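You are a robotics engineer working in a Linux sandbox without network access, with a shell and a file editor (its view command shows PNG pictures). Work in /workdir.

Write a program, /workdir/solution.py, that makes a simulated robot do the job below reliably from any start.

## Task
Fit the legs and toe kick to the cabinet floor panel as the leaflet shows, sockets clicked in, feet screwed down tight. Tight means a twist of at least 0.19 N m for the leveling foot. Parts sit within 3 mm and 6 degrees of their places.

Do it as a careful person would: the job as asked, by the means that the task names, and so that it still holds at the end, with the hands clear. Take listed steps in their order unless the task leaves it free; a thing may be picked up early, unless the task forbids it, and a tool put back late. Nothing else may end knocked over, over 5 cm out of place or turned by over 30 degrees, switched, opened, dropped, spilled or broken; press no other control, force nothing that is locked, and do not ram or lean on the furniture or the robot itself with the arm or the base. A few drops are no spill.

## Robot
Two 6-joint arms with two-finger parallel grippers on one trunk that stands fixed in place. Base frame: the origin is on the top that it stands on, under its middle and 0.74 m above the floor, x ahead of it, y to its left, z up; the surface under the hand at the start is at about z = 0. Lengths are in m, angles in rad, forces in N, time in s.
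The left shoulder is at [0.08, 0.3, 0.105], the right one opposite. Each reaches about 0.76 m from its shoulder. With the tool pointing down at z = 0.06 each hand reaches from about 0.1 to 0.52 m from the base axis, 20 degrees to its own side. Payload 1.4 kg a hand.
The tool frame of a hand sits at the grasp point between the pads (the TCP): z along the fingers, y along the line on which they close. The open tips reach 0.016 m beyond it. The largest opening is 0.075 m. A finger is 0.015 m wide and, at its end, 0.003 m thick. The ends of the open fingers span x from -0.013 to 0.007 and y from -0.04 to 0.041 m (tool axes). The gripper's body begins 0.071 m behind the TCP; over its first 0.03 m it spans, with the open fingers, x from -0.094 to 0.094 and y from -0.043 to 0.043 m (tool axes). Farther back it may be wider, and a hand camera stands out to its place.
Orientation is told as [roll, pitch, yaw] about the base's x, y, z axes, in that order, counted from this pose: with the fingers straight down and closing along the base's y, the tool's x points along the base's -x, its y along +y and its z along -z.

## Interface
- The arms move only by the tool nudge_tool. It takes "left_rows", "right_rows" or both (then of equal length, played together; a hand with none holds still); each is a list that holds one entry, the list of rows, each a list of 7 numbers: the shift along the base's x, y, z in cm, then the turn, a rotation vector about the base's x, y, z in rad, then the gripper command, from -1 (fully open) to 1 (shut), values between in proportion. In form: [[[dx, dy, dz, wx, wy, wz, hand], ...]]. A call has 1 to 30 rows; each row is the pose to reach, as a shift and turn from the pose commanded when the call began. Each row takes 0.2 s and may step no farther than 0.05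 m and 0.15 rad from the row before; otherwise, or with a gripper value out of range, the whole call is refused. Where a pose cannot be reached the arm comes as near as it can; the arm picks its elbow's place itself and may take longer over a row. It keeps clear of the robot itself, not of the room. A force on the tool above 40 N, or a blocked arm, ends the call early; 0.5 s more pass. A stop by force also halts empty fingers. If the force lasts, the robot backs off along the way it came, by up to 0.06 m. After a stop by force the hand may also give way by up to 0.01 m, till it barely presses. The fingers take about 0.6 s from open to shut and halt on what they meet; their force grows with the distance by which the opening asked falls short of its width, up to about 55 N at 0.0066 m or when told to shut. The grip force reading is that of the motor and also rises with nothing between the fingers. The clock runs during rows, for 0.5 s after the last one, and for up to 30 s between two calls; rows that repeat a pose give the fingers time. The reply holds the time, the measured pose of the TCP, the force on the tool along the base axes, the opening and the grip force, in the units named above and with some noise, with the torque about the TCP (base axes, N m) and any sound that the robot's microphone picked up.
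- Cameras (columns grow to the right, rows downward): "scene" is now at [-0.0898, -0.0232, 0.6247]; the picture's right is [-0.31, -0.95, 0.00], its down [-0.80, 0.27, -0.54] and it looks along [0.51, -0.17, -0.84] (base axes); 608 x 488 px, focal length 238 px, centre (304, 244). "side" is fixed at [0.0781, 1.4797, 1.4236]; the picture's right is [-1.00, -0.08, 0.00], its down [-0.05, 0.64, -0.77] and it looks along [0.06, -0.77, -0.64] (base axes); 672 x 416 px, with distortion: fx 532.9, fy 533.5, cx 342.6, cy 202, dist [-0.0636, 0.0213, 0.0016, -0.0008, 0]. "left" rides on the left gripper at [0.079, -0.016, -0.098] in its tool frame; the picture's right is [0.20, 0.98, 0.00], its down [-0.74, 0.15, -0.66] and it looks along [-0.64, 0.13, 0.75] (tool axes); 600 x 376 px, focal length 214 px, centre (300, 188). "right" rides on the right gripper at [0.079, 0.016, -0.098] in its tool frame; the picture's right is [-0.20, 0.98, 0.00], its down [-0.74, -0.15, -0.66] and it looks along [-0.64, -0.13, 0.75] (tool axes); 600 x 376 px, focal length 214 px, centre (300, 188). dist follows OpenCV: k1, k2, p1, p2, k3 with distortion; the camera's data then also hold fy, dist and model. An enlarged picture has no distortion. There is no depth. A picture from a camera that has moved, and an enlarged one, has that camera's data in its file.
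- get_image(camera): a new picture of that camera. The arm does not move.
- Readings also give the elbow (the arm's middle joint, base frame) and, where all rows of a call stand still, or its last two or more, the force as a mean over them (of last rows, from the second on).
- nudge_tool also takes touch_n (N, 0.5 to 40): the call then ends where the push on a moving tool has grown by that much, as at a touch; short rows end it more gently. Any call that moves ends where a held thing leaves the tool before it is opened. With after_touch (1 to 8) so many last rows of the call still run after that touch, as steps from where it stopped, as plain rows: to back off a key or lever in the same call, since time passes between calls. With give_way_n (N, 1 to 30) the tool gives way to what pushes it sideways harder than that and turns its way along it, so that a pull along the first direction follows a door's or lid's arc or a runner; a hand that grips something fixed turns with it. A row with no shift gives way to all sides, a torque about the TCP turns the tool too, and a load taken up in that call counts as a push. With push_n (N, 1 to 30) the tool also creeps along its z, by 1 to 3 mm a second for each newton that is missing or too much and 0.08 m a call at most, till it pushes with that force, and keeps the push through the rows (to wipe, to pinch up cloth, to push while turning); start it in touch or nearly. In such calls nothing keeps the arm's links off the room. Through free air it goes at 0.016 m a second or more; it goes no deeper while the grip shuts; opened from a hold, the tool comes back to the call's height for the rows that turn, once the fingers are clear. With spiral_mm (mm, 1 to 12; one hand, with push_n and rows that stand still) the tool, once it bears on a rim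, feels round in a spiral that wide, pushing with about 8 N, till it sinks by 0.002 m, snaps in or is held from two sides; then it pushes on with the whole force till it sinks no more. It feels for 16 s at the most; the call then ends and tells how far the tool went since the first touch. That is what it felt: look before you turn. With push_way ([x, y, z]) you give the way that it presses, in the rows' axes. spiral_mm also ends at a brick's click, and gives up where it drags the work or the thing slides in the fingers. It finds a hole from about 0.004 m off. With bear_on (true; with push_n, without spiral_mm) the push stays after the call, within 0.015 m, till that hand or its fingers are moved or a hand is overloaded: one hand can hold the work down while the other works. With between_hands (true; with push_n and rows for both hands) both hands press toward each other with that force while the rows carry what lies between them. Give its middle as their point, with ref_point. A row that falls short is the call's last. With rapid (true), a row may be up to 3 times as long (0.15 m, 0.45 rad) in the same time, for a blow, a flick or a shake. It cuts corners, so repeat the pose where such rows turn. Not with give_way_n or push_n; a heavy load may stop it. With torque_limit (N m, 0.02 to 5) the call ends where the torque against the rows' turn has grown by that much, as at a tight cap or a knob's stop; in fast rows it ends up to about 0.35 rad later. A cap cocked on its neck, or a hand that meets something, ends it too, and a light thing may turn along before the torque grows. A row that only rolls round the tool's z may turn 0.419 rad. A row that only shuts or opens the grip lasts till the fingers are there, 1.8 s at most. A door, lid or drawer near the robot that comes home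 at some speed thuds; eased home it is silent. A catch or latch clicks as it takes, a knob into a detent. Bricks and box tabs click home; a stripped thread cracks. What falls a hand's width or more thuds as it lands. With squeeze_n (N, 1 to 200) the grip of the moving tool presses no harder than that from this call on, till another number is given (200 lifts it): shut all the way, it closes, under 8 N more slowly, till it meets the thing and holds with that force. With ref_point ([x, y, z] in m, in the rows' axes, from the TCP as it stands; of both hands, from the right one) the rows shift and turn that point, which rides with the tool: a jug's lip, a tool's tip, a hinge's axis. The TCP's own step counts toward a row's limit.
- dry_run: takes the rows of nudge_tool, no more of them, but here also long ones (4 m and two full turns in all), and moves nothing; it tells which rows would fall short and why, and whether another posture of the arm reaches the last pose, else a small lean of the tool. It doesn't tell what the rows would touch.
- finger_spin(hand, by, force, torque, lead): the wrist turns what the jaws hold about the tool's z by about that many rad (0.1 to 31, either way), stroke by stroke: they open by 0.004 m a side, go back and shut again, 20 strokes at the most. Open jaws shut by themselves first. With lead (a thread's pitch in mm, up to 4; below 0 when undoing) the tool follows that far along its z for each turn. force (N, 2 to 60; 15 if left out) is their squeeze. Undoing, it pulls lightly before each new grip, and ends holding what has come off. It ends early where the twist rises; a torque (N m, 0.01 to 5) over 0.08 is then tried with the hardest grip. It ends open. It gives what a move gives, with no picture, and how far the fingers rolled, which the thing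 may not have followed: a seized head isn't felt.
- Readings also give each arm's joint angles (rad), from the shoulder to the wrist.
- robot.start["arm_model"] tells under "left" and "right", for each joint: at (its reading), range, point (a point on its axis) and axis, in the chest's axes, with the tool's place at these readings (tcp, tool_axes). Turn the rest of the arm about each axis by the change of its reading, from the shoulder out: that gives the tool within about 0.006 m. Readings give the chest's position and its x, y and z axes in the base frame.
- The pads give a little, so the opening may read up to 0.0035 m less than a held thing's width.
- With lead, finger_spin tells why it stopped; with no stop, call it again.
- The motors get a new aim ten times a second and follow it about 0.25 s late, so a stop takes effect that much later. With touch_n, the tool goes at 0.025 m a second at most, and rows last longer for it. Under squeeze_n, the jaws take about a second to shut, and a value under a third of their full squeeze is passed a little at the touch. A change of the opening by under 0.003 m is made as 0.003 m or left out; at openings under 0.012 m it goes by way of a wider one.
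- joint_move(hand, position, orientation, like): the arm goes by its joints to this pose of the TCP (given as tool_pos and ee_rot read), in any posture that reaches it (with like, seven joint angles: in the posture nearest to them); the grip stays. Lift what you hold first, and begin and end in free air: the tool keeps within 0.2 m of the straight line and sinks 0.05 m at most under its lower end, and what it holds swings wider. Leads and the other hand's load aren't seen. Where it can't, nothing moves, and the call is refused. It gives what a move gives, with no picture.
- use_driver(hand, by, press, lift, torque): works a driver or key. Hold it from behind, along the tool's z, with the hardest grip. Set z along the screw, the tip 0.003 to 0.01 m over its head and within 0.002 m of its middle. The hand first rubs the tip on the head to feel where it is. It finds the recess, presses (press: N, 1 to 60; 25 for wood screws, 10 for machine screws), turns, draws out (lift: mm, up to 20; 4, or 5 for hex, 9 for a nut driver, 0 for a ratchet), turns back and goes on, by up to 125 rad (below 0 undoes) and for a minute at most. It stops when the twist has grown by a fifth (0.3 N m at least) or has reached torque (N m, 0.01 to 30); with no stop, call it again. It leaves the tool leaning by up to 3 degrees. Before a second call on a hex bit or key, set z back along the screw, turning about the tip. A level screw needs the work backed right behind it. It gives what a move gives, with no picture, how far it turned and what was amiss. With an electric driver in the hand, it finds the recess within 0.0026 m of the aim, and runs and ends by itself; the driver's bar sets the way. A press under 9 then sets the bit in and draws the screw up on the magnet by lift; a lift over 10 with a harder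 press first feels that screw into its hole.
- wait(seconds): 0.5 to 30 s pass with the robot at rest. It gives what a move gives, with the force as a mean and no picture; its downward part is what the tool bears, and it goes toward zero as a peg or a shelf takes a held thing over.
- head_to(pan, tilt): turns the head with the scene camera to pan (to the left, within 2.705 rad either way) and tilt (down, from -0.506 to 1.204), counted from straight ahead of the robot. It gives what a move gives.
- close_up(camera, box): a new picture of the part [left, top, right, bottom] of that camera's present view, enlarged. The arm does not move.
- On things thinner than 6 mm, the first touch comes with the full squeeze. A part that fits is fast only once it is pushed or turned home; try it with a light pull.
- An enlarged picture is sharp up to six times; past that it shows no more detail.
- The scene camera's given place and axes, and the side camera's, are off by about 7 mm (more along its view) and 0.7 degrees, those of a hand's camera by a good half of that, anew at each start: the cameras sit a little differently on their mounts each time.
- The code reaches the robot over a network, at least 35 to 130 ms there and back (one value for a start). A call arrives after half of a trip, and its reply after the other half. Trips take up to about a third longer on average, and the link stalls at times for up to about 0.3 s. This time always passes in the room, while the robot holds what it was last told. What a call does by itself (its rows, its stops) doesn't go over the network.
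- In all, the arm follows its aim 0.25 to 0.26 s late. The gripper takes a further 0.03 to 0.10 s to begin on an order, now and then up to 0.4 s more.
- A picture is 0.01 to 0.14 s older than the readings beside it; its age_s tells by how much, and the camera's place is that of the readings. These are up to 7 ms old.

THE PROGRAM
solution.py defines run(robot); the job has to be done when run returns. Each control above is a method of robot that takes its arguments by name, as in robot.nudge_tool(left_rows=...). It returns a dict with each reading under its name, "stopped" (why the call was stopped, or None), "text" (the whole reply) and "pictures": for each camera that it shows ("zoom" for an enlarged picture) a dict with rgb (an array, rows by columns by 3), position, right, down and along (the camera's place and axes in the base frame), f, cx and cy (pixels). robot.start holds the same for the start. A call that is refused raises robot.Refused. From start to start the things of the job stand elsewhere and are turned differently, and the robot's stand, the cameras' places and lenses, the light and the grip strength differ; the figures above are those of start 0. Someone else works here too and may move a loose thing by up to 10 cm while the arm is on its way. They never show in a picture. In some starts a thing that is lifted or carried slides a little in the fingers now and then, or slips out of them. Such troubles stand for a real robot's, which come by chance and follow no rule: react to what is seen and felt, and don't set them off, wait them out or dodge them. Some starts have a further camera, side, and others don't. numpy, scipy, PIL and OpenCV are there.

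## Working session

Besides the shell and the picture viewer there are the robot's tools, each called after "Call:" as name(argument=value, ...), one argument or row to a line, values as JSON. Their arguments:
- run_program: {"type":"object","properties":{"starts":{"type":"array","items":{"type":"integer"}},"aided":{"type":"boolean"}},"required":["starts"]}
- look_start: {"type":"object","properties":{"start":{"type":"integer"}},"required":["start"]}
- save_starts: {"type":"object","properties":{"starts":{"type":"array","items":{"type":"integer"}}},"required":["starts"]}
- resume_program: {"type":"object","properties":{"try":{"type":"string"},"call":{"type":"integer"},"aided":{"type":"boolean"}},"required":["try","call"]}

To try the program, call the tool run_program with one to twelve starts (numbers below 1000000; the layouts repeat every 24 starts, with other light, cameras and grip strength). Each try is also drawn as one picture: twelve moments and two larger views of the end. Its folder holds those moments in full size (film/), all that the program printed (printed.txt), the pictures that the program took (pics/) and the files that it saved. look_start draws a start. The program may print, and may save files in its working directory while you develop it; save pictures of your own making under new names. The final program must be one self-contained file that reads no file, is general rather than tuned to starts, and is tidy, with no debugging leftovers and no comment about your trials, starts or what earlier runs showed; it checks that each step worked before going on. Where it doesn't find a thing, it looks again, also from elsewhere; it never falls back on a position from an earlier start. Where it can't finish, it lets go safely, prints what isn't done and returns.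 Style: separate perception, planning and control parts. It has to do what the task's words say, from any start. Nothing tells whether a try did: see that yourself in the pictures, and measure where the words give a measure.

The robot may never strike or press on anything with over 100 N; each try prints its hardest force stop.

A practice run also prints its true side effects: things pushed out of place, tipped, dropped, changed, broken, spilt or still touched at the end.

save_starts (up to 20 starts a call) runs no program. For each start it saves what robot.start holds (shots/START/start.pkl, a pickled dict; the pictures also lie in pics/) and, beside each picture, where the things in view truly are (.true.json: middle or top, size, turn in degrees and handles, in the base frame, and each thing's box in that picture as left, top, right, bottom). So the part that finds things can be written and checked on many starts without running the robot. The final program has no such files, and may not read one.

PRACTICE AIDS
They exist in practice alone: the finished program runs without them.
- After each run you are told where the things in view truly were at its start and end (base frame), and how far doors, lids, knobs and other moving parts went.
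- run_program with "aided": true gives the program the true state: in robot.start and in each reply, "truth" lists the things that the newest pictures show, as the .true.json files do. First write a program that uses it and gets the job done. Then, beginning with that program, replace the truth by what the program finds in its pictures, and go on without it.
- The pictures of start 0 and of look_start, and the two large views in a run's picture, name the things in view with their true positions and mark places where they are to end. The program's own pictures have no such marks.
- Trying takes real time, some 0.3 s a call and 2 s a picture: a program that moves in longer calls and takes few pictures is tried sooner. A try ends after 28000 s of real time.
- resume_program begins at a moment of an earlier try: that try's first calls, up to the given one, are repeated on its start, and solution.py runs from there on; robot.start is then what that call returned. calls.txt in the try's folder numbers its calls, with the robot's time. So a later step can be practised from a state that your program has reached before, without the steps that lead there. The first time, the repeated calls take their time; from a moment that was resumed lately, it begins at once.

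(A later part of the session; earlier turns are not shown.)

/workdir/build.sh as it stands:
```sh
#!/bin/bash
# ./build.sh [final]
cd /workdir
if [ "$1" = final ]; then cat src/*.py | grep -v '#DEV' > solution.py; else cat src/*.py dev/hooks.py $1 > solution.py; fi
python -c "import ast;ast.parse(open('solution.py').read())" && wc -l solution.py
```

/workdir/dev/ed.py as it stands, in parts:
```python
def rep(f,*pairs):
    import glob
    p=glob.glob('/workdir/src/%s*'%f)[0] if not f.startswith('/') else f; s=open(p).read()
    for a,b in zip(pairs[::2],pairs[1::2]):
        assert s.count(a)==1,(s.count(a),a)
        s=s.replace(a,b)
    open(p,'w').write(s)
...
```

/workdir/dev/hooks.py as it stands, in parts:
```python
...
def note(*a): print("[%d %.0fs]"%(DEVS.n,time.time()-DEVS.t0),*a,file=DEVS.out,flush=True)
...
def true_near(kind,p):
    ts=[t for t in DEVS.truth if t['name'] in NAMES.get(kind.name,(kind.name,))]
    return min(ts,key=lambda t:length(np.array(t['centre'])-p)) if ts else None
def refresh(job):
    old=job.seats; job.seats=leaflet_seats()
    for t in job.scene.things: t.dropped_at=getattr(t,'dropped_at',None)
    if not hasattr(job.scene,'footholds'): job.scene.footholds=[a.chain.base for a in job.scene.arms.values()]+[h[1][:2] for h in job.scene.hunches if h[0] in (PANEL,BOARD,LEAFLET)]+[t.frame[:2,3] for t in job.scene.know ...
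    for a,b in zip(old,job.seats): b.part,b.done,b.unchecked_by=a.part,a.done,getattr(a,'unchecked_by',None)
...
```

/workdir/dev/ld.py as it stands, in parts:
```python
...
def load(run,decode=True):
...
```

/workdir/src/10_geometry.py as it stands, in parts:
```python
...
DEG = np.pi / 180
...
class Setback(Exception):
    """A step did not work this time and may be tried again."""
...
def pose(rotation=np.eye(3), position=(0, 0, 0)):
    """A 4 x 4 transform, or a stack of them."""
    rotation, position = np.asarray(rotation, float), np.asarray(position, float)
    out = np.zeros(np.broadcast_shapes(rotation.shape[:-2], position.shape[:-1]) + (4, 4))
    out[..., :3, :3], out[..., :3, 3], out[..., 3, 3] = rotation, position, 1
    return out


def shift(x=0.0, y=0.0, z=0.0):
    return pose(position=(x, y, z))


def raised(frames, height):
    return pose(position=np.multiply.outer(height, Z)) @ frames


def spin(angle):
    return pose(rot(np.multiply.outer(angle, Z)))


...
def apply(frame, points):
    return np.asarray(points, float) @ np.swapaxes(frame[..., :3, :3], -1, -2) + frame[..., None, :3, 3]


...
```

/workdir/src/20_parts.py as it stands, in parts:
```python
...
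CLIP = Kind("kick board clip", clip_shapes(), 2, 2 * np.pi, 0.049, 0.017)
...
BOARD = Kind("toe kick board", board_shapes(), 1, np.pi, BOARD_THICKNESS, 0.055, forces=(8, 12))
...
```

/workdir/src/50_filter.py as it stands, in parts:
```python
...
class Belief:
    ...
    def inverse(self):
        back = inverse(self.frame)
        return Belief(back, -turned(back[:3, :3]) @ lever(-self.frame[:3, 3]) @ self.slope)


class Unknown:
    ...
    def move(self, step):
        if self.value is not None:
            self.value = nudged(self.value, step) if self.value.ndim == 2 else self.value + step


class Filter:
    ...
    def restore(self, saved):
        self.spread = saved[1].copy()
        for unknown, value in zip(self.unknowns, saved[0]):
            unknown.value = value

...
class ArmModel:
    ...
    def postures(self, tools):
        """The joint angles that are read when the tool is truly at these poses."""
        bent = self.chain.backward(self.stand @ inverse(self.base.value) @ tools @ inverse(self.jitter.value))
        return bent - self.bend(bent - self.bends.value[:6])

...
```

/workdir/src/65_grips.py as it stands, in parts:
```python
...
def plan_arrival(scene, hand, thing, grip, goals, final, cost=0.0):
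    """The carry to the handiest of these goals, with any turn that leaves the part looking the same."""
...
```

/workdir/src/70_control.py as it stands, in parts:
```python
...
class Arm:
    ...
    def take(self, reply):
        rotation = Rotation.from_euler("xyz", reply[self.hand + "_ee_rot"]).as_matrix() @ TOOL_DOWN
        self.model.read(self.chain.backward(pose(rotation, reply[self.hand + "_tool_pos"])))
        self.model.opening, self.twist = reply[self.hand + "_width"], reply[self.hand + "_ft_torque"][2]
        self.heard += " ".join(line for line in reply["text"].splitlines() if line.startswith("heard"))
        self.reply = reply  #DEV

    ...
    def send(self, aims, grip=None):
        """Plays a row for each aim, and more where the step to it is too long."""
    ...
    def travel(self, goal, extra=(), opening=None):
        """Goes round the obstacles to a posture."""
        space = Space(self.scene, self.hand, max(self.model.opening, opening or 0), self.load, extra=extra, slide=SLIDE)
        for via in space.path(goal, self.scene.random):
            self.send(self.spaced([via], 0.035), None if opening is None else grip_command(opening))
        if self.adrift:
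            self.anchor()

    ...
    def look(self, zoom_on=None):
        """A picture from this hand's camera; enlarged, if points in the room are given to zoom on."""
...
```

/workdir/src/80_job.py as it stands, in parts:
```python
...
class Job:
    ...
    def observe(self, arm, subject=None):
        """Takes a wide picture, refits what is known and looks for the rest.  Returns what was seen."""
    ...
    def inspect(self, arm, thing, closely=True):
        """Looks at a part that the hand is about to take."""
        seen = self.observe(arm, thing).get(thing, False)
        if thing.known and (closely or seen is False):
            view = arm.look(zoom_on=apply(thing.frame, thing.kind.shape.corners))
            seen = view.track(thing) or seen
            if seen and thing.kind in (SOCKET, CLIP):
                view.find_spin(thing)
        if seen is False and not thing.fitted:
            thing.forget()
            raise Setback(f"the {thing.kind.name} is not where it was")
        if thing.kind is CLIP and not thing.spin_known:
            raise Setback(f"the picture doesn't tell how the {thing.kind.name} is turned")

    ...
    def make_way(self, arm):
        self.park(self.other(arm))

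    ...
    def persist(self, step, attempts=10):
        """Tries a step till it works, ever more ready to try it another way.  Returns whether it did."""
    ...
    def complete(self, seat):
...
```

```bash
cd /workdir; cat src/40_vision.py
```

```text
# ======================================================================================
# Perception: edge models in single pictures.  Poses here are in the camera's frame.
# ======================================================================================

class Picture:
    def __init__(self, rgb, focal, centre):
        self.rgb, self.focal, self.centre = rgb, focal, np.asarray(centre, float)
        self.size = np.array(rgb.shape[1::-1])
        self.smooth = cv2.GaussianBlur(rgb.astype(np.float32), (0, 0), 0.8)
        self.light = cv2.GaussianBlur(self.smooth.mean(axis=2), (0, 0), 3) + 20
        self.noise, self.fields = None, {}
        self.fields[0] = self.thin_edges()

    @classmethod
    def of(cls, data, gains=1.0):
        return cls(data["rgb"] * np.float32(gains), data["f"], (data["cx"] - 0.5, data["cy"] - 0.5))

    def thin_edges(self):
        """Per pixel: the doubled-angle direction of the edge there, with a length that saturates at 1."""
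        dx, dy = (cv2.Sobel(self.smooth, cv2.CV_32F, *order, scale=0.125) for order in ((1, 0), (0, 1)))
        xx, yy, xy = (dx * dx).mean(axis=2), (dy * dy).mean(axis=2), (dx * dy).mean(axis=2)
        slope, doubled = np.sqrt(xx + yy), np.arctan2(2 * xy, xx - yy)
        contrast = slope / self.light
        self.noise = max(0.008, 2.2 * np.percentile(contrast, 35))
        across = np.dstack([np.cos(doubled / 2), np.sin(doubled / 2)])
        grid = np.dstack(np.meshgrid(*map(np.arange, self.size)))
        crest = (slope >= self.sample(slope, grid + across)) & (slope > self.sample(slope, grid - across))
        weight = crest * contrast ** 4 / (contrast ** 4 + self.noise ** 4)
        return np.dstack([weight * np.cos(doubled), weight * np.sin(doubled)]).astype(np.float32)

    def field(self, blur):
        if blur not in self.fields:
            self.fields[blur] = cv2.GaussianBlur(self.fields[0], (0, 0), blur) * np.float32(2.5 * blur)
        return self.fields[blur]

    @staticmethod
    def sample(image, pixels, border=cv2.BORDER_REPLICATE):
        pixels = np.clip(pixels, -1e3, 1e4).astype(np.float32)
        return cv2.remap(image, pixels[..., 0], pixels[..., 1], cv2.INTER_LINEAR, borderMode=border)

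    def pixels(self, points):
        return points[..., :2] / np.maximum(points[..., 2:], 1e-3) * self.focal + self.centre

    def rays(self, pixels):
        return np.c_[(np.asarray(pixels, float) - self.centre) / self.focal, np.ones(len(pixels))]

    def shows(self, points, border=4):
        pixels = self.pixels(points)
        return (points[..., 2] > 0.03) & np.all((pixels > border) & (pixels < self.size - 1 - border), axis=-1)

    def trace(self, frames, edges):
        """Where edge samples fall in the picture, and their directions there."""
        points = apply(frames, edges[:, :3])
        tangents = edges[:, 3:] @ np.swapaxes(frames[..., :3, :3], -1, -2)
        along = tangents[..., :2] * points[..., 2:] - points[..., :2] * tangents[..., 2:]
        return points, self.pixels(points), along / (length(along)[..., None] + 1e-12)

    def agreement(self, frames, edges, blur):
        """For each of a stack of poses and each sample: 1 on an edge that runs its way, 0 on none."""
        _, pixels, along = self.trace(frames, edges)
        field = self.sample(self.field(blur), pixels, cv2.BORDER_CONSTANT)
        a, b = along[..., 0], along[..., 1]
        return np.clip(field[..., 0] * (b * b - a * a) - field[..., 1] * 2 * a * b, -0.5, 1.0)

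    def crossings(self, pixels, along, reach):
        """Signed distances to the edges that cross each sample's normal; infinite where there is none."""
        normals = np.c_[along[:, 1], -along[:, 0]]
        steps = np.arange(-reach - 2, reach + 3)
        line = pixels[:, None] + steps[:, None] * normals[:, None]
        profile = np.mean([self.sample(self.smooth, line + k * along[:, None]) for k in range(-2, 3)], axis=0)
        slope = np.sqrt(np.mean((profile[:, 2:] - profile[:, :-2]) ** 2, axis=2)) / 2
        before, here, after = slope[:, :-2], slope[:, 1:-1], slope[:, 2:]
        grain = self.noise * self.sample(self.light, pixels[:, None])
        least = np.maximum(0.7 * grain, 0.25 * here.max(axis=1)[:, None])
        offsets = steps[2:-2] + 0.5 * (before - after) / np.minimum(before - 2 * here + after, -1e-9)
        return normals, np.where((here >= before) & (here > after) & (here > least), offsets, np.inf)

    def blue_only(self):
        red, green, blue = np.moveaxis(self.smooth, 2, 0)
        blueness = np.clip(((blue - red) / (blue + red + 20) - 0.08) / 0.12, 0, 1) * (blue > green)
        closed = cv2.morphologyEx(blueness.astype(np.float32), cv2.MORPH_CLOSE, np.ones((7, 7)))
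        return Picture(np.dstack([200 * closed] * 3).astype(np.uint8), self.focal, self.centre)

    def colours_at(self, points):
        return self.sample(self.smooth, self.pixels(points)[None])[0]

    def orange_at(self, points):
        red, green, _ = self.colours_at(points).T
        return (red - green) / (red + green + 10)

    def straight_lines(self, shortest):
        crests = (length(self.fields[0]) > 0.6).astype(np.uint8)
        lines = cv2.HoughLinesP(crests, 1, 0.5 * DEG, shortest // 2, minLineLength=shortest, maxLineGap=3)
        lines = np.zeros((0, 2, 2)) if lines is None else lines.reshape(-1, 2, 2).astype(float)
        return lines[np.argsort(-length(lines[:, 0] - lines[:, 1]))]


class Match:
    """A fitted pose, the information that the picture gives about it, and how well the edges agree."""

    def __init__(self, frame, information, pull, quality, count, surprise):
        self.frame, self.information, self.pull = frame, information, pull
        self.quality, self.count, self.surprise = quality, count, surprise

    @property
    def merit(self):
        return self.quality - 0.002 * self.surprise


class EdgeFit:
    """Fits one shape to one picture.  Blockers are (shape, pose, margin) of what may stand in front of it."""

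    def __init__(self, picture, shape, blockers=()):
        self.picture, self.shape, self.blockers = picture, shape, blockers

    def unblocked(self, points):
        seen = self.picture.shows(points)
        for shape, frame, margin in self.blockers:
            if not seen.any():
                break
            middle = apply(frame, shape.middle)[0]
            if length(np.cross(points[seen], middle) / length(points[seen])[:, None]).min() < shape.radius + margin:
                back = inverse(frame)
                seen[seen] = ~shape.hides(back[:3, 3], apply(back, points[seen]), margin)
        return seen

    def edges(self, frame, most=260):
        edges = self.shape.edges_from(inverse(frame)[:3, 3])
        edges = edges[self.unblocked(apply(frame, edges[:, :3]))]
        return edges[np.linspace(0, len(edges) - 1, min(most, len(edges))).astype(int)]

    def quality(self, frame, blur=1.0):
        edges = self.edges(frame)
        return (self.picture.agreement(frame[None], edges, blur).mean(), len(edges)) if len(edges) else (0.0, 0)

    def gradients(self, frame, points, normals):
        """How far each sample moves along its normal, in pixels, per unit step of the pose."""
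        sideways = np.c_[normals, -(normals * points[:, :2]).sum(axis=1) / points[:, 2]]
        sideways *= self.picture.focal / points[:, 2:]
        return np.c_[sideways, np.cross(points - frame[:3, 3], sideways)]

    def search(self, guess, spread, keep=4):
        """Promising poses within the prior, by sampling it ever more finely."""
        edges = self.edges(guess, 120)
        points, _, along = self.picture.trace(guess, edges)
        gradients = self.gradients(guess, points, np.c_[along[:, 1], -along[:, 0]])
        blur = np.sqrt(np.mean(np.sum(gradients @ spread * gradients, axis=1)))
        if blur < 1.0:
            return [guess]
        random, root, width = np.random.default_rng(0), np.linalg.cholesky(spread), 1.2
        parents, count = np.zeros((1, 6)), int(np.clip(150 * blur, 400, 2500))
        while True:
            draws = parents[np.arange(count) % len(parents)]
            draws[len(parents):] += width * random.normal(size=(count - len(parents), 6))
            level = float(np.clip(np.round(0.3 * blur * width), 1, 8))
            scores = self.picture.agreement(nudged(guess, draws @ root.T), edges, level).mean(axis=1)
            parents = draws[np.argsort(0.002 * np.sum(draws ** 2, axis=1) - scores)[:count // 16]]
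            width *= 0.55
            if blur * width < 0.6:
                break
        chosen = []
        for step in parents @ root.T:
            if len(chosen) < keep and all(np.abs(gradients @ (step - other)).mean() > 1.5 for other in chosen):
                chosen.append(step)
        return [nudged(guess, step) for step in chosen]

    def refine(self, frame, guess, spread):
        prior = np.linalg.inv(spread)
        for reach in (5, 3, 2):
            edges = self.edges(frame)
            if len(edges) < 12:
                return None
            points, pixels, along = self.picture.trace(frame, edges)
            normals, offsets = self.picture.crossings(pixels, along, reach)
            gradients = self.gradients(frame, points, normals)
            noise = (0.4 ** 2 + (0.15 * MM * self.picture.focal / points[:, 2]) ** 2) * max(1.0, len(edges) / 40)
            away, step = difference(frame, guess), np.zeros(6)
            for _ in range(4):
                errors = offsets - (gradients @ step)[:, None]
                errors = errors[np.arange(len(edges)), np.abs(errors).argmin(axis=1)]
                weights = 1 / (1 + (errors / (0.45 * reach)) ** 2) ** 2 / noise
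                errors = np.where(np.isfinite(errors), errors, 0)
                information, pull = (gradients.T * weights) @ gradients, gradients.T @ (weights * errors)
                change = np.linalg.solve(information + prior, pull - prior @ (away + step))
                step += change
            frame = nudged(frame, step)
        away = difference(frame, guess)
        return Match(frame, information, pull - information @ change, *self.quality(frame), away @ prior @ away)

    def best(self, guess, spread):
        if len(self.edges(guess)) < 12:
            return None
        spread = spread + variances([0.02 * MM] * 3, [0.01 * DEG] * 3)
        matches = [self.refine(start, guess, spread) for start in [guess] + self.search(guess, spread)]
        return max(filter(None, matches), key=lambda match: match.merit, default=None)

    def best_spin(self, frame, period):
        """The turn about the pose's own axis at which the edges agree best, if it stands out."""
        turns = np.arange(-period / 2, period / 2, 3 * DEG)
        scores = np.array([self.quality(frame @ spin(turn), 1.5)[0] for turn in turns])
        return turns[scores.argmax()] if scores.max() - np.median(scores) > 0.035 else None

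    def end_edges(self, frame):
        """The samples that run across the length of a shape that is long in y."""
        edges = self.edges(frame, most=10 ** 4)
        return edges[abs(edges[:, 4]) < 0.5]

    def best_slide(self, frame):
        """The shift along its length at which the shape's ends agree best, if it stands out."""
        ends, slides = self.end_edges(frame), np.arange(-30, 30, 0.25) * MM
        if len(ends) < 8:
            return None
        scores = self.picture.agreement(frame @ pose(position=np.outer(slides, Y)), ends, 1.5).mean(axis=1)
        best = scores.argmax()
        rival = scores[abs(slides - slides[best]) > 2.5 * MM].max()
        self.scores = np.round([scores[best], rival], 2)  #DEV
        return slides[best] if scores[best] > max(0.5, rival + 0.18) else None

    def slot_spin(self, frame):
        """The turn that puts a clip's slot where the picture is orange outside the ring, if it stands out."""
        slot = np.vstack([solid.edges()[:, :3] for solid in CLIP.shape.solids[2:]])
        slot += 0.15 * (slot.mean(axis=0) - slot)
        least = 0.68 * np.median(self.picture.orange_at(apply(frame, ring(0.0225, 0.022))))
        turns, back, scores = np.arange(-180, 180, 4) * DEG, inverse(frame), []
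        for points in apply(frame @ spin(turns), slot):
            telling = self.unblocked(points) & ~CLIP.probe.hides(back[:3, 3], apply(back, 2 * points), 1 * MM)
            scores.append(np.mean(telling * np.where(self.picture.orange_at(points) > least, 1, -1)))
        best = np.argmax(scores)
        rival = np.max(scores, where=abs(wrapped(turns - turns[best])) > 50 * DEG, initial=0)
        self.scores = np.round([scores[best], rival], 2)  #DEV
        return turns[best] if scores[best] > 0.15 + rival else None


def on_plane(picture, camera, pixels, height):
    """Where the sight lines through the pixels meet a level plane; camera is its pose in the room."""
    rays = picture.rays(pixels) @ camera[:3, :3].T
    return camera[:3, 3] + rays * ((height - camera[2, 3]) / np.minimum(rays[:, 2:], -1e-3))


def scan_patches(fit, camera, rests, centres, size):
    """Poses in the room, best first, at which the shape may lie in one of its resting poses on square patches."""
    view, found = inverse(camera), []
    offsets = np.arange(-size / 2, size / 2, 2.5 * MM)
    grid = pose(position=np.array(list(itertools.product(offsets, offsets, [0.0]))))
    for centre, rest in itertools.product(centres, rests):
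        middle = shift(*centre) @ rest
        edges = fit.shape.edges_from((inverse(middle) @ camera)[:3, 3])
        edges = edges[::1 + len(edges) // 70]
        scores = fit.picture.agreement(view @ grid @ middle, edges, 1.5).mean(axis=1)
        if scores.max() > 0.25:
            found.append((scores.max(), grid[scores.argmax()] @ middle))
    return [frame for _, frame in sorted(found, key=lambda item: -item[0])]


def scan_lines(fit, camera, rails, inside):
    """Poses in the room, best first, that lay a long level edge of the shape on a straight line in the picture.

    A rail is a resting pose that puts such an edge along the y axis, with that edge's height.
    """
    view, found = inverse(camera), []
    slides = pose(position=np.outer(np.arange(-0.2, 0.2, 4 * MM), Y))
    for line, (rest, height) in itertools.product(fit.picture.straight_lines(36)[:70], rails):
        ends = on_plane(fit.picture, camera, line, height)
        run, middle = ends[1] - ends[0], ends.mean(axis=0)
        if not inside(middle) or length(run) > 0.45:
            continue
        for sense in (-1, 1):
            rail = shift(*middle[:2]) @ spin(np.arctan2(-sense * run[0], sense * run[1]))
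            edges = fit.shape.edges_from((inverse(rail @ rest) @ camera)[:3, 3])[::2]
            if len(edges):
                frames = rail @ slides @ rest
                scores = fit.picture.agreement(view @ frames, edges, 2.0).mean(axis=1)
                found.append((scores.max(), frames[scores.argmax()]))
    return [frame for _, frame in sorted(found, key=lambda item: -item[0])]


def scan_label(blue, camera):
    """Poses in the room at which the panel may lie, going by its blue label, which the lettering may cut in two."""
    count, regions = cv2.connectedComponents((blue.rgb[..., 0] > 100).astype(np.uint8))
    pieces = [on_plane(blue, camera, np.argwhere(regions == region)[:, ::-1], PANEL_TOP) for region in range(1, count)]
    pieces = [piece[:, :2] for piece in pieces if len(piece) > 40 and length(piece).max() < 0.8]
    found = []
    for pair in itertools.combinations_with_replacement(pieces, 2):
        middle, sides, angle = cv2.minAreaRect((np.vstack(pair) / MM).astype(np.float32))
        if 130 < max(sides) < 300 and 8 < min(sides) < 50:
            across = angle * DEG + (np.pi / 2 if sides[0] > sides[1] else 0)
            found += [shift(*np.multiply(middle, MM)) @ spin(across + turn) @ shift(-0.109) for turn in (0, np.pi)]
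    return found
```

```bash
cd /workdir/dev; cat ed.py; cat > e1.py <<'F'
from ed import *
rep('80','''        """Looks at a part that the hand is about to take."""
        seen = self.observe(arm, thing).get(thing, False)
''','''        """Looks at a part that the hand is about to take.  A board on the panel shows edge-on, so the panel stands in."""
        if thing.kind is BOARD and thing.parent is self.scene.panel:
            self.observe(arm)
            return
        seen = self.observe(arm, thing).get(thing, False)
''')
F
python e1.py; awk 'length>120' ../src/80_job.py | grep -v DEV; cat r.py; cat ../src/65_grips.py
```

```text
def rep(f,*pairs):
    import glob
    p=glob.glob('/workdir/src/%s*'%f)[0] if not f.startswith('/') else f; s=open(p).read()
    for a,b in zip(pairs[::2],pairs[1::2]):
        assert s.count(a)==1,(s.count(a),a)
        s=s.replace(a,b)
    open(p,'w').write(s)
def cut(f,start,end,new):
    import glob
    p=glob.glob('/workdir/src/%s*'%f)[0]; s=open(p).read()
    assert s.count(start)==1,(s.count(start),start)
    a=s.index(start); b=s.index(end,a+1) if end else len(s)
    open(p,'w').write(s[:a]+new+s[b:])
        """Looks at a part that the hand is about to take.  A board on the panel shows edge-on, so the panel stands in."""

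def run(robot):
    job,more=restore(robot,'058_start149',546); refresh(job)
    for a in job.scene.arms.values(): a.colour_gains=getattr(a,'colour_gains',np.ones(3))
    for seat in job.seats[:11]:
        if not seat.done and not job.persist(lambda: job.complete(seat)): break
    if 11>20: job.persist(job.withdraw,4)
    print([s.kind.name for s in job.seats[:11] if not s.done])


# ======================================================================================
# Planning: grips and hand-overs
# ======================================================================================

GRIP_STEP = 10 * DEG
LEANS = np.arange(-40, 41, 10) * DEG


def jaw_opening(kind):
    return min(MAX_OPENING, kind.width + (0.016 if kind is CLIP else 0.024))


def grips_on(kind):
    """Tool poses in the part's frame, by turn about its axis and by lean, and what each costs in itself."""
    turns = np.array([-90, 90]) * DEG if kind is BOARD else np.arange(0, 2 * np.pi - 1e-6, GRIP_STEP)
    leaning = pose(rot(np.outer(LEANS, Y)) @ TOOL_DOWN) @ shift(*-PAD)
    grips = shift(z=kind.grip_height) @ spin(turns)[:, None] @ leaning
    spheres = hand_spheres(kind.width + 0.004)
    gaps = (kind.shape.distance(apply(grips, spheres[:, :3])) - spheres[:, 3]).min(axis=-1)
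    if kind is CLIP:
        spheres = np.vstack([hand_spheres(opening) for opening in np.linspace(kind.width, jaw_opening(kind), 4)])
        slot = Shape(kind.shape.solids[1:])
        gaps = np.minimum(gaps, (slot.distance(apply(grips, spheres[:, :3])) - spheres[:, 3]).min(axis=-1) - 5 * MM)
    return grips, np.where(gaps > 0, (LEANS / (25 * DEG)) ** 2, np.inf)


GRIPS = {kind: grips_on(kind) for kind in KINDS if kind.width}


def pose_costs(space, tools, rise, committed=False):
    """How awkward it is to come straight down to each of these tool poses; infinite if it can't be done.

    A hand that is committed to its grip may use the reserve that was planned in.
    """
    least_slack, least_gap = (0.02, -4 * MM) if committed else (0.06, 1 * MM)
    flat = tools.reshape(-1, 4, 4)
    postures = space.arm.postures(raised(flat, np.array([[0], [0.5], [1]]) * rise))
    slack = space.arm.chain.slack(postures).min(axis=0)
    refused = remoteness(postures[0], space.refusals)
    costs, reached = np.full(len(flat), np.inf), (slack > least_slack) & (refused > 0.08)
    if reached.any():
        gaps = space.clearances(postures[:, reached].reshape(-1, 6)).reshape(3, reached.sum(), -1).min(axis=0)
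        cramped = np.sum(np.maximum(0, 1 - gaps / 0.02) ** 2, axis=1)
        strained = np.maximum(0, 1 - slack[reached] / 0.45) ** 2 + np.maximum(0, 1 - refused[reached] / 0.4)
        effort = remoteness(postures[2, reached], space.arm.angles)
        costs[reached] = np.where(gaps.min(axis=1) > least_gap, 4 * cramped + 3 * strained + 0.5 * effort, np.inf)
    return costs.reshape(tools.shape[:-2])


def is_hidden(space, tools, point):
    """For each tool pose, whether something stands between the hand's camera and the point."""
    eyes = (tools @ space.arm.mount.value)[..., None, :3, 3]
    line = (point + np.linspace(0.1, 0.8, 12)[:, None] * (eyes - point)).reshape(-1, 12, 3)
    gaps = [space.gap(shape, frame, line, np.zeros(12)) for shape, frame in space.bodies]
    return (np.min(gaps, axis=0) < 4 * MM).reshape(tools.shape[:-2])


def grip_costs(scene, hand, thing, frame, any_turn=False):
    """The cost of each grip on a part at this pose; with any_turn, at the best of the poses that look the same."""
    kind, (grips, _) = thing.kind, GRIPS[thing.kind]
    space = Space(scene, hand, jaw_opening(kind), but=[thing], alone=True)
    costs = pose_costs(space, frame @ grips, kind.rise) + scene.random.uniform(0, scene.whim, grips.shape[:2])
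    costs += ((frame @ grips)[..., 2, 1] / (10 * DEG)) ** 2  # jaws that aren't level may graze it on the way down
    if any_turn:
        stride = int(round(kind.period / (2 * np.pi) * len(grips)))
        costs = np.min([np.roll(costs, k, axis=0) for k in range(0, len(grips), stride)], axis=0)
        return costs if thing.spin_known or kind is CLIP else (costs + np.minimum(costs, 20).mean(axis=0)) / 2
    return costs + 2.5 * is_hidden(space, raised(frame @ grips, kind.rise), apply(frame, kind.shape.middle)[0])


class Carry:
    """One hand takes a part with this grip and brings it to the goal: its seat if final, else a stop on the way."""

    def __init__(self, hand, thing, grip, goal, cost, final):
        self.hand, self.thing, self.grip, self.goal, self.cost, self.final = hand, thing, grip, goal, cost, final
        self.tools = [goal @ grip] if thing.held else [thing.frame @ grip, goal @ grip]
        self.pushes = [0] * (len(self.tools) - 1) + [thing.kind.forces[0] if final else 0]


def cheapest(plans):
    return min((plan for plan in plans if plan and np.isfinite(plan.cost)), key=lambda plan: plan.cost, default=None)


def best_grip(kind, costs):
    grips, own = GRIPS[kind]
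    return grips.reshape(-1, 4, 4)[np.argmin(costs + own)], np.min(costs + own)


def plan_arrival(scene, hand, thing, grip, goals, final, cost=0.0):
    """The carry to the handiest of these goals, with any turn that leaves the part looking the same."""
    goals = np.reshape(goals, (-1, 1, 4, 4)) @ spin(np.arange(0, 2 * np.pi - 1e-6, thing.kind.period))
    space = Space(scene, hand, jaw_opening(thing.kind), but=[thing], alone=True)
    costs = pose_costs(space, goals @ grip, thing.kind.rise, committed=thing.held)
    if np.isfinite(costs).any():
        return Carry(hand, thing, grip, goals.reshape(-1, 4, 4)[costs.argmin()], cost, final)
    return None


def plan_carry(scene, hand, thing, goal, final=True):
    if thing.held:
        return plan_arrival(scene, hand, thing, inverse(thing.pose.value), goal, final)
    costs = grip_costs(scene, hand, thing, thing.frame)
    if np.isfinite(costs).any():
        grip, cost = best_grip(thing.kind, costs + grip_costs(scene, hand, thing, goal, any_turn=True))
        return cheapest([plan_arrival(scene, hand, thing, grip, goal, final, cost)])
    return None


def free_spots(scene, thing, hands):
    """Places on the table or the panel where a part can stand clear of all else, the handiest first."""
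    spots = np.array(list(itertools.product(np.arange(0.1, 0.5, 0.02), np.arange(-0.5, 0.5, 0.02), [0.0])))
    on_panel = apply(inverse(scene.panel.frame), spots)
    over = np.all(abs(on_panel[:, :2]) < (0.12 - 0.03, 0.19 - 0.03), axis=1)
    over &= length(on_panel[:, None, :2] - HOLES).min(axis=1) > 0.055
    spots[over, 2] = PANEL_TOP
    bodies = scene.bodies(but=[thing]) + [(MAST, pose())] + [(ARM_BASE, arm.base.value) for arm in scene.arms.values()]
    room = np.min([np.where(over & (shape is PANEL.shape), 1.0, shape.distance(apply(inverse(frame), spots + 0.01 * Z)))
                   for shape, frame in bodies], axis=0)
    room *= over | scene.is_table(spots)
    reach = np.max([length(spots[:, :2] - scene.arms[hand].chain.base) for hand in hands], axis=0)
    order = np.argsort(np.maximum(reach, 0.3) - np.minimum(room, 0.09))
    return apart([shift(*spot) for spot in spots[order][room[order] > 0.055][:150]], 0.035)


def plan_hand_over(scene, thing, goal):
    """A carry to a stop from which a hand, most often the other one, can take the part on to the goal."""
    own = GRIPS[thing.kind][1]
    takes = {hand: grip_costs(scene, hand, thing, thing.frame) for hand in HANDS}
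    gives = {hand: grip_costs(scene, hand, thing, goal, any_turn=True) + own for hand in HANDS}
    options = []
    for first, second in itertools.product(HANDS, HANDS):
        if np.isinf(takes[first]).all() or np.isinf(gives[second]).all():
            continue
        for spot in free_spots(scene, thing, (first, second))[:4]:
            puts, retakes = (grip_costs(scene, hand, thing, spot) for hand in (first, second))
            for k in range(len(own)):
                onward = (np.roll(retakes, -k, axis=0) + gives[second]).min()
                stop = spot @ spin(2 * np.pi * k / len(own))
                grip, cost = best_grip(thing.kind, takes[first] + np.roll(puts, -k, axis=0))
                both = 3 + max(cost, onward) + 0.3 * min(cost, onward)
                options.append(Carry(first, thing, grip, stop, both, final=False))
    return cheapest(options)


class Drag:
    """Shut fingers reach into a clip's ring with this grip, and slide it along the run to where it has more room."""

    OPENING = 0.012

    def __init__(self, hand, thing, grip, run, cost):
        self.hand, self.thing, self.grip, self.run, self.cost = hand, thing, grip, run, cost
        self.tools, self.pushes = [thing.frame @ grip, shift(*run) @ thing.frame @ grip], [0, 0]


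def plan_drag(scene, clip):
    tips = pose(rot(np.outer(LEANS[abs(LEANS) < 25 * DEG], Y)) @ TOOL_DOWN) @ shift(z=-FINGER_TIP)
    grips = (shift(z=0.011) @ spin(np.arange(0, 360, 20) * DEG)[:, None] @ tips).reshape(-1, 4, 4)
    skin, others, options = apply(clip.frame, clip.shape.skin()), scene.bodies(but=[clip]), []
    for hand, run in itertools.product(HANDS, ring(0.045, 0, 12)):
        swept = skin + np.linspace(0, 1, 5)[:, None, None] * run
        gaps = np.array([shape.distance(apply(inverse(frame), swept)).min(axis=1) for shape, frame in others])
        if np.all(gaps > np.minimum(gaps[:, :1], 0.01) - 1 * MM):
            space, tools = Space(scene, hand, Drag.OPENING, but=[clip], alone=True), clip.frame @ grips
            costs = sum(pose_costs(space, shift(*at) @ tools, CLIP.rise) for at in (0 * run, run))
            costs += 3 * (1 - abs(grips[:, 2, 2])) / 0.06 + 10 * np.sum(np.maximum(0, 1 - gaps[:, -1] / 0.06) ** 2)
            options.append(Drag(hand, clip, grips[costs.argmin()], run, costs.min()))
    return cheapest(options)


def is_hemmed_in(scene, thing):
    costs = [best_grip(thing.kind, grip_costs(scene, hand, thing, thing.frame))[1] for hand in HANDS]
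    return min(costs) > 7 + scene.whim


def plan_fitting(scene, things, goal):
    """The best first carry, or drag, for bringing one of these parts to the goal."""
    if all(thing.kind is CLIP and is_hemmed_in(scene, thing) for thing in things):
        drag = cheapest(plan_drag(scene, thing) for thing in things)
        if drag:
            return drag
    direct = cheapest(plan_carry(scene, hand, thing, goal) for hand in HANDS for thing in things)
    if direct and direct.cost < 11:
        return direct
    nearest = sorted(things, key=lambda thing: length(thing.frame[:3, 3] - goal[:3, 3]))
    hand_overs = filter(None, (plan_hand_over(scene, thing, goal) for thing in nearest if thing.kind is not BOARD))
    return cheapest([direct, next(hand_overs, None)])


def standing(frame, floor):
    return shift(*frame[:2, 3], floor) @ spin(heading(frame))


def plan_putting_down(scene, hand, thing):
    """A carry that takes a held part, gripped as it is, to a free spot; or the board back to its stands."""
    if thing.kind is BOARD:
        stops = [standing(frame, FIXTURE_FLOOR) for shape, frame in scene.empty_stands if shape is STANDS[BOARD]]
    else:
        turns = spin(np.arange(0, thing.kind.period, 20 * DEG))
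        stops = [spot @ turns for spot in free_spots(scene, thing, [hand])[:12]]
    return plan_arrival(scene, hand, thing, inverse(thing.pose.value), stops, final=False)


class Strokes:
    """A hand screws a foot down by turning through these grips, again and again."""

    def __init__(self, hand, foot, grips, cost):
        self.hand, self.grip, self.sweep, self.cost = hand, grips[0], (len(grips) - 1) * GRIP_STEP, cost
        self.tools, self.pushes = foot @ grips[[0, len(grips) // 2, -1]], [0, 0, 0]


def plan_strokes(scene, foot):
    grips, own = GRIPS[FOOT]
    frame, options = foot.frame @ shift(z=-THREAD_LENGTH), []
    for hand in HANDS:
        space = Space(scene, hand, MAX_OPENING, but=[foot], alone=True)
        costs = pose_costs(space, frame @ grips, THREAD_LENGTH + 0.02) + own
        for first, leaning in np.argwhere(np.isfinite(costs)):
            turns = (first - np.arange(len(grips))) % len(grips)
            turns = turns[:np.isinf(costs[turns, leaning]).argmax()]
            for count in range(4, len(turns) + 1):
                cost = np.sum(0.3 * costs[turns[:count], leaning] / count) + 60 / count
                options.append(Strokes(hand, frame, grips[turns[:count], leaning], cost))
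    return cheapest(options)
```

```bash
cd /workdir/dev; cat > e1.py <<'F'
from ed import *
rep('80','''        """Looks at a part that the hand is about to take.  A board on the panel shows edge-on, so the panel stands in."""
''','''        """Looks at a part that the hand is about to take.  For a board on it, the panel is the better guide."""
''')
F
python e1.py; cat ../src/20_parts.py; grep -n -E "LOST|SETBACK|CARRY" ../runs/058_start149/out.txt | cut -c1-200 | head -30; ls ../runs/058_start149/*.pkl; ls ../runs/060_start171; cat ../runs/060_start171/printed.txt
```

```text
# ======================================================================================
# The parts, the fixtures and the gripper.  A part's origin is the middle of its underside.
# ======================================================================================

PANEL_TOP = 0.018
HOLES = [(0.055, 0.135), (0.055, -0.135), (-0.075, 0.135), (-0.075, -0.135)]  # kick side first
SOCKET_SPIGOT, SOCKET_FLANGE_TOP, SOCKET_HEIGHT = 0.010, 0.014, 0.038
BARREL = SOCKET_HEIGHT - SOCKET_FLANGE_TOP
FLANGE_TOP = PANEL_TOP + SOCKET_FLANGE_TOP - SOCKET_SPIGOT  # of a fitted socket, over the table
CLIP_SLOT, CLIP_FLOOR, CLIP_HEIGHT = 0.0438, 0.003, 0.030
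POST_SPIGOT, POST_SHOULDER, POST_HEIGHT = 0.025, 0.082, 0.106
FOOT_HUB, FOOT_HEIGHT = 0.028, 0.040
THREAD_LENGTH, THREAD_PITCH = 0.009, 0.003
BOARD_LENGTH, BOARD_THICKNESS, BOARD_HEIGHT = 0.380, 0.012, 0.076
FIXTURE_FLOOR, STAND_DEPTH = 0.004, 0.020
BOARD_PLAY = 15 * DEG  # how far the board can tip in its stands
SHEET_RISE = np.array([0.149, 0.0, 0.262])
FINGER_TIP = 0.019
PAD = np.array([-0.003, 0.0, 0.006])


def turned_shape(steps, rims, extra_edges=(), extra_solids=()):
    """A stack of cylinders (radius, low, high) with visible rims (radius, height)."""
    cylinders = [Cylinder(*step) for step in steps]
    edges = [circle_edge(radius, z, int(12 + 1200 * radius)) for radius, z in rims]
    return Shape(cylinders + list(extra_solids), edges + list(extra_edges), cylinders)


def socket_shapes():
    steps = [(0.0165, 0, SOCKET_SPIGOT), (0.027, SOCKET_SPIGOT, SOCKET_FLANGE_TOP),
             (0.020, SOCKET_FLANGE_TOP, SOCKET_HEIGHT)]
    rims = [(0.0163, 0), (0.027, 0.0098), (0.027, 0.0138), (0.0201, 0.0138), (0.0201, SOCKET_HEIGHT)]
    bore = loop_edge(ring(0.0143, SOCKET_HEIGHT, 6), 2.5 * MM)
    return turned_shape(steps, rims, [bore]), turned_shape(steps, rims)


def clip_shapes():
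    steps, rims = [(0.0245, 0, 0.022)], [(0.0245, 0), (0.0245, 0.022), (0.0206, 0.022)]
    near, far, wall, half = 0.0335, 0.053, 0.003, 0.016
    solids = [Box(0.02, near, -0.008, 0.008, 0, 0.022), Box(near, far, -half, half, 0, CLIP_FLOOR),
              Box(near, near + wall, -half, half, 0, 0.029), Box(far - wall, far, -half, half, 0, 0.029)]
    edges = [line_edge((x, -half, z), (x, half, z), 3 * MM)
             for x, z in [(near, CLIP_HEIGHT), (far, CLIP_HEIGHT), (far, 0), (far - wall, CLIP_FLOOR)]]
    for side in (-1, 1):
        edges += [line_edge((x, side * half, CLIP_FLOOR), (x, side * half, 0.026))
                  for x in (near, near + wall, far - wall, far)]
        edges += [line_edge((near, side * half, 0), (far, side * half, 0)),
                  line_edge((0.025, side * 0.008, 0.022), (near, side * 0.008, 0.022))]
    return turned_shape(steps, rims, edges, solids), turned_shape(steps, rims)


def post_shapes():
    steps = [(0.018, POST_SPIGOT, POST_SHOULDER - MM), (0.0057, POST_SHOULDER, POST_HEIGHT - MM)]
    rims = [(0.018, 0.0252), (0.018, POST_SHOULDER - MM), (0.017, POST_SHOULDER), (0.0049, POST_HEIGHT)]
    corners = ring(0.0139, 0.0, 6)
    spigot = [loop_edge(corners, 2.5 * MM)] + [line_edge(c, c + 0.02 * Z, 3 * MM) for c in corners]
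    whole = turned_shape(steps, rims, spigot, [Cylinder(0.0119, 0, POST_SPIGOT)])
    return whole, turned_shape(steps, rims)


def foot_shapes():
    shape = turned_shape([(0.018, 0, FOOT_HUB), (0.027, FOOT_HUB, FOOT_HEIGHT - 1.5 * MM)],
                         [(0.0178, 0), (0.027, FOOT_HUB), (0.0261, FOOT_HEIGHT)])
    return shape, shape


def board_shapes():
    inset = 0.22 * MM  # its eased edges make it look a little smaller than it is
    half_thickness, half_length = BOARD_THICKNESS / 2 - inset, BOARD_LENGTH / 2 - inset
    box = Box(-half_thickness, half_thickness, -half_length, half_length, inset, BOARD_HEIGHT - inset)
    shape = Shape([box], [box.edges()])
    return shape, shape


def panel_shapes():
    box = Box(-0.12, 0.12, -0.19, 0.19, 0, PANEL_TOP)
    label = loop_edge(rectangle(0.0992, 0.119, -0.1, 0.1, PANEL_TOP))
    holes = [circle_edge(0.0173, PANEL_TOP, 36, hole) for hole in HOLES]
    return Shape([box], [loop_edge(box.corners[4:]), label] + holes), Shape([box], [label])


def leaflet_shapes():
    """The leaflet's stand; its origin is the middle of the sheet's lower edge and it leans toward +x."""
    sheet = 0.002 * Z + np.outer([-0.21, 0.21, 0.21, -0.21], Y) + np.outer([0, 0, 1, 1], SHEET_RISE)
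    shape = Shape([Solid(np.vstack([sheet, rectangle(0.002, 0.19, -0.21, 0.21, 0)]))], [loop_edge(sheet, 6 * MM)])
    return shape, shape


class Kind:
    """What is known of a sort of part.

    The probe is the share of its shape that looks the same however the part is turned; the period is the turn
    after which all of it does.  It is gripped across this width and at this height; rise is how far the hand
    keeps above it, or it above its seat, to be clear.  It is pushed home with one of the forces after the other.
    """

    def __init__(self, name, shapes, count, period, width=None, grip_height=None, rise=0.045, forces=(12, 20)):
        self.name, self.count, self.period = name, count, period
        self.shape, self.probe = shapes
        self.width, self.grip_height, self.rise, self.forces = width, grip_height, rise, forces


SOCKET = Kind("leg socket", socket_shapes(), 4, np.pi / 3, 0.040, 0.032, forces=(28, 33, 37))
CLIP = Kind("kick board clip", clip_shapes(), 2, 2 * np.pi, 0.049, 0.017)
POST = Kind("leg post", post_shapes(), 4, np.pi / 3, 0.036, 0.066, rise=0.065)
FOOT = Kind("leveling foot", foot_shapes(), 4, 10 * DEG, 0.054, 0.034, rise=0.038, forces=(7, 12))
BOARD = Kind("toe kick board", board_shapes(), 1, np.pi, BOARD_THICKNESS, 0.055, forces=(8, 12))
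PANEL = Kind("floor panel", panel_shapes(), 1, 2 * np.pi)
LEAFLET = Kind("leaflet", leaflet_shapes(), 1, 2 * np.pi)
KINDS = (PANEL, BOARD, LEAFLET, SOCKET, CLIP, POST, FOOT)

STANDS = {POST: Shape([Cylinder(0.044, -FIXTURE_FLOOR, 0.016)]),
          BOARD: Shape([Box(-0.027, 0.027, y - 0.03, y + 0.03, -FIXTURE_FLOOR, STAND_DEPTH) for y in (-0.12, 0.12)])}
MAST = Shape([Cylinder(0.055, 0, 0.1), Cylinder(0.04, 0.1, 0.6)])
ARM_BASE = Shape([Cylinder(0.055, -0.1, 0.15), Box(-0.044, 0.044, -0.107, 0.107, -0.1, 0.03)])
TABLE = Shape([Box(-1, 1, -1, 1, -0.1, 0)])
SURROUNDINGS = Shape([Box(-1, 1, -1, -0.74, 0, 1), Box(-1, 1, 0.74, 1, 0, 1), Box(-1, -0.2, -1, 1, 0, 1)])
UNSEEN = Shape([Box(-1, 1, -1, 1, -1, 0.12)])

ENDS = np.array([0, np.pi])
BOARD_END = Box(-BOARD_THICKNESS / 2, BOARD_THICKNESS / 2, BOARD_LENGTH / 2 - 0.04, BOARD_LENGTH / 2, 0, BOARD_HEIGHT)

FINGER_TINT = np.array([1.1, 1.0, 0.88])  # their grey in the workshop's warm light
FINGER_SECTIONS = [(FINGER_TIP, -0.004, 0.003), (-0.008, -0.029, 0.007), (-0.033, -0.05, 0.017),
                   (-0.05, -0.071, 0.024), (-0.071, -0.089, 0.024)]  # height, back edge, thickness
FINGER_OUTLINE = np.array([(-28.6, 0.7, -9.4), (-5.7, -0.1, 15.1), (5.0, 1.9, 18.8), (5.1, 7.6, -12.3),
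                           (5.5, 22.1, -47.6)]) * MM


def finger_shape(side):
    """The finger on the tool's +y or -y side, with the origin on its pad."""
    cuts = [rectangle(back, 0.006, 0, side * thickness, z) for z, back, thickness in FINGER_SECTIONS]
    return Shape([Solid(np.vstack(pair)) for pair in zip(cuts, cuts[1:])])


def finger_edges(opening, eye):
    """The outlines of both fingers as the hand's camera sees them, in the tool's axes about the eye."""
    edges = []
    for side in (-1, 1):
        outline = FINGER_OUTLINE * (1, side, 1) + side * opening / 2 * Y - eye
        outline = outline if side * outline[0, 1] > 4 * MM else outline[2:]
        edges += [line_edge(a, b, 2 * MM) for a, b in zip(outline, outline[1:])]
    return Shape([], edges)


def finger_patches(opening):
    """Points in the tool's frame on the faces of both fingers that the hand's camera sees."""
    heights = np.linspace(-0.02, -0.045, 8)
    front = [(0.0055, 0.003 - share * (0.3 * z + 0.004), z) for z in heights for share in (0, 0.5, 1)]
    inner = [(x, 0, z) for z in heights for x in (0, -0.007, -0.014)]
    return np.vstack([np.multiply(front + inner, (1, side, 1)) + side * opening / 2 * Y for side in (-1, 1)])


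def hand_spheres(opening):
    """Centres in the tool's frame and radii of spheres that fill the fingers, the gripper's body and the camera."""
    finger = [(0.016, 0.0025, (-0.003, 0.004)), (0.006, 0.003, (-0.011, 0.003)),
              (-0.004, 0.004, (-0.02, -0.009, 0.002)), (-0.017, 0.006, (-0.029, -0.015, 0.0)),
              (-0.033, 0.0095, (-0.04, -0.022, -0.004)), (-0.052, 0.013, (-0.056, -0.034, -0.007)),
              (-0.065, 0.011, (-0.08,))]
    camera = [(0.083, -0.105), (0.055, -0.125), (0.02, -0.135)]
    spheres = [(x, side * (opening / 2 + 0.9 * r), z, r) for z, r, xs in finger for x in xs for side in (-1, 1)]
    spheres += [(x, y, -0.087, 0.023) for x in (-0.073, -0.044, -0.015) for y in (-0.027, 0, 0.027)]
    spheres += [(-0.044, 0, z, 0.036) for z in (-0.12, -0.15, -0.18)]
    spheres += [(x, y, z, 0.021) for x, z in camera for y in (-0.014, 0.014)]
    return np.array(spheres)


FINGERS = {side: finger_shape(side) for side in (-1, 1)}
PALM = Shape([Box(-0.094, 0.007, -0.05, 0.05, -0.11, -0.062)])
234:[52 153s] SETBACK the leveling foot can't be found 
275:[62 177s] CARRY left leg socket [ 0.29  0.23 -0.  ] [ 0.35 -0.04  0.01] True 3.7495114175561417 [ -3.49  -9.59 -39.9 ]
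336:[91 240s] CARRY right leg socket [0.09 0.08 0.  ] [ 0.35 -0.31  0.01] True 3.116185865288484 [  0.   0. -10.]
348:[97 250s] SETBACK the leg socket is not where it was 
350:[97 251s] CARRY right leg socket [ 0.19  0.19 -0.  ] [ 0.35 -0.31  0.01] True 3.793608427534182 [ 10.47 -18.13  59.37]
420:[128 319s] CARRY left leg socket [ 0.29  0.15 -0.  ] [ 0.22 -0.04  0.01] True 3.3032272946187664 [ 0.  0. 40.]
496:[170 408s] CARRY right leg socket [ 0.11  0.16 -0.  ] [ 0.22 -0.31  0.01] True 5.297247029840477 [  0.   0. -20.]
556:[205 485s] CARRY left kick board clip [ 0.4   0.29 -0.  ] [ 0.35 -0.04  0.02] True 8.349278681354802 [ -1.75  -9.9  -19.95]
610:[234 541s] CARRY left kick board clip [ 0.46  0.15 -0.  ] [ 0.1 -0.1  0. ] False 12.022839303183753 [ 0.  0. 20.]
639:[256 576s] CARRY right kick board clip [ 0.1 -0.1  0. ] [ 0.35 -0.31  0.02] True 6.833969988917149 [0. 0. 0.]
707:[284 624s] CARRY right leg post [ 0.41 -0.43  0.  ] [ 0.35 -0.04  0.02] True 1.299541632767714 [ -3.49 -19.8  -19.8 ]
771:[313 681s] CARRY right leg post [ 0.34 -0.43  0.  ] [ 0.35 -0.31  0.02] True 1.7613886016234999 [ -3.49 -19.8  -19.8 ]
854:[342 732s] CARRY right leg post [ 0.27 -0.43  0.  ] [ 0.22 -0.04  0.02] True 1.4617625914147747 [ -6.98 -19.18 -39.59]
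949:[383 811s] CARRY right leg post [ 0.2  -0.43  0.  ] [ 0.22 -0.31  0.02] True 3.5947231056596722 [ -2.62  -9.77 -29.92]
1039:[419 862s] CARRY right toe kick board [0.36 0.08 0.  ] [ 0.39 -0.17  0.03] True 3.470533558725811 [-15.69 -15.69 -89.  ]
1206:[484 1046s] SETBACK the toe kick board doesn't sit in its place 
1208:[484 1046s] CARRY right toe kick board [ 0.39 -0.17  0.02] [ 0.39 -0.17  0.03] True 3.0413034383191677 [-15.69  15.69  89.  ]
1325:[546 1157s] SETBACK the toe kick board doesn't sit in its place 
1327:[546 1157s] CARRY right toe kick board [ 0.39 -0.17  0.02] [ 0.39 -0.17  0.03] True 3.9653679776266886 [-15.69  15.69  89.  ]
1437:[607 1261s] SETBACK the toe kick board doesn't sit in its place 
1439:[607 1261s] CARRY right toe kick board [ 0.39 -0.17  0.02] [ 0.39 -0.17  0.03] True 4.133450113295204 [-15.69 -15.69 -89.  ]
1609:[678 1406s] CARRY right leveling foot [ 0.3  -0.52  0.  ] [ 0.35 -0.04  0.11] True 2.2322149873967803 [ -8.72 -18.71 -49.48]
1808:[786 1669s] CARRY right leveling foot [ 0.35 -0.62 -0.  ] [ 0.34 -0.31  0.11] True 2.0948445522353936 [  0. -20.   0.]
1982:[877 1904s] CARRY right leveling foot [ 0.14 -0.58 -0.  ] [ 0.22 -0.04  0.11] True 2.130052027280363 [  0. -20.   0.]
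2168:[971 2127s] CARRY right leveling foot [ 0.09 -0.48 -0.  ] [ 0.21 -0.31  0.11] True 3.757505007306838 [ -24.37   -8.87 -138.22]
../runs/058_start149/ck_0.pkl
../runs/058_start149/ck_1083.pkl
../runs/058_start149/ck_128.pkl
../runs/058_start149/ck_166.pkl
../runs/058_start149/ck_20.pkl
../runs/058_start149/ck_205.pkl
../runs/058_start149/ck_234.pkl
../runs/058_start149/ck_284.pkl
../runs/058_start149/ck_313.pkl
../runs/058_start149/ck_342.pkl
../runs/058_start149/ck_378.pkl
../runs/058_start149/ck_419.pkl
../runs/058_start149/ck_484.pkl
../runs/058_start149/ck_52.pkl
../runs/058_start149/ck_546.pkl
../runs/058_start149/ck_607.pkl
../runs/058_start149/ck_62.pkl
../runs/058_start149/ck_678.pkl
../runs/058_start149/ck_786.pkl
../runs/058_start149/ck_877.pkl
../runs/058_start149/ck_91.pkl
../runs/058_start149/ck_968.pkl
../runs/058_start149/ck_97.pkl
../runs/058_start149/log.pkl
calls.txt
film
film.png
pics
printed.txt
solution.py
Setback: stopped in row 1 (right hand): the held thing left the tool; the commanded pose is now the
Setback: the kick board clip is not where it was
Setback: the kick board clip is not where it was
Setback: the kick board clip is not where it was
Setback: the kick board clip is not where it was
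Setback: the kick board clip can't be found
Setback: the kick board clip is not where it was
Setback: the kick board clip is not where it was
Setback: the kick board clip is not where it was
Setback: the kick board clip is not where it was
Not fitted: kick board clip, leg post, leg post, leg post, leg post, toe kick board, leveling foot, leveling foot, leveling foot, leveling foot
```

```bash
cd /workdir/dev; cat > drop.py <<'F'

DROPS=[(0.0,0.197),(0.02,0.186),(-0.05,0.105),(0.0,0.205),(0.03,0.11),(-0.01,0.192)]
def run(robot):
    job,more=restore(robot,'058_start149',205); refresh(job)
    plain=job.bring_over
    def dropping(arm,goal):
        if DROPS and arm.load.kind is CLIP:
            x,y=DROPS.pop(0); thing=arm.load
            at=apply(job.scene.panel.frame,np.array([x,y,0.05]))[0]
            turns=spin(np.arange(0,360,20)*DEG)
            c=plan_arrival(job.scene,arm.hand,thing,inverse(thing.pose.value),shift(*at)@turns,False)
            job.make_way(arm)
            arm.travel(arm.postures(raised(c.goal,0.03)@c.grip)); arm.move(c.goal@c.grip)
            arm.send(np.array([arm.aim]*5),-1.0); arm.send(np.array([arm.aim]*5),1.0)
            arm.look()
            note('DROP',x,y,true_near(CLIP,at))
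            job.drops=getattr(job,'drops',0)+1
            raise Setback('dropped')
        return plain(arm,goal)
    Job.bring_over=lambda s,arm,goal: dropping(arm,goal)
    for seat in job.seats[:5]:
        while not seat.done:
            n=len(DROPS)
            if not job.persist(lambda: job.complete(seat),6) and n==len(DROPS): return note('GAVE UP')
    print([s.kind.name for s in job.seats[:5] if not s.done])
F
cd ..; ./build.sh dev/drop.py
```

```text
2704 solution.py
```

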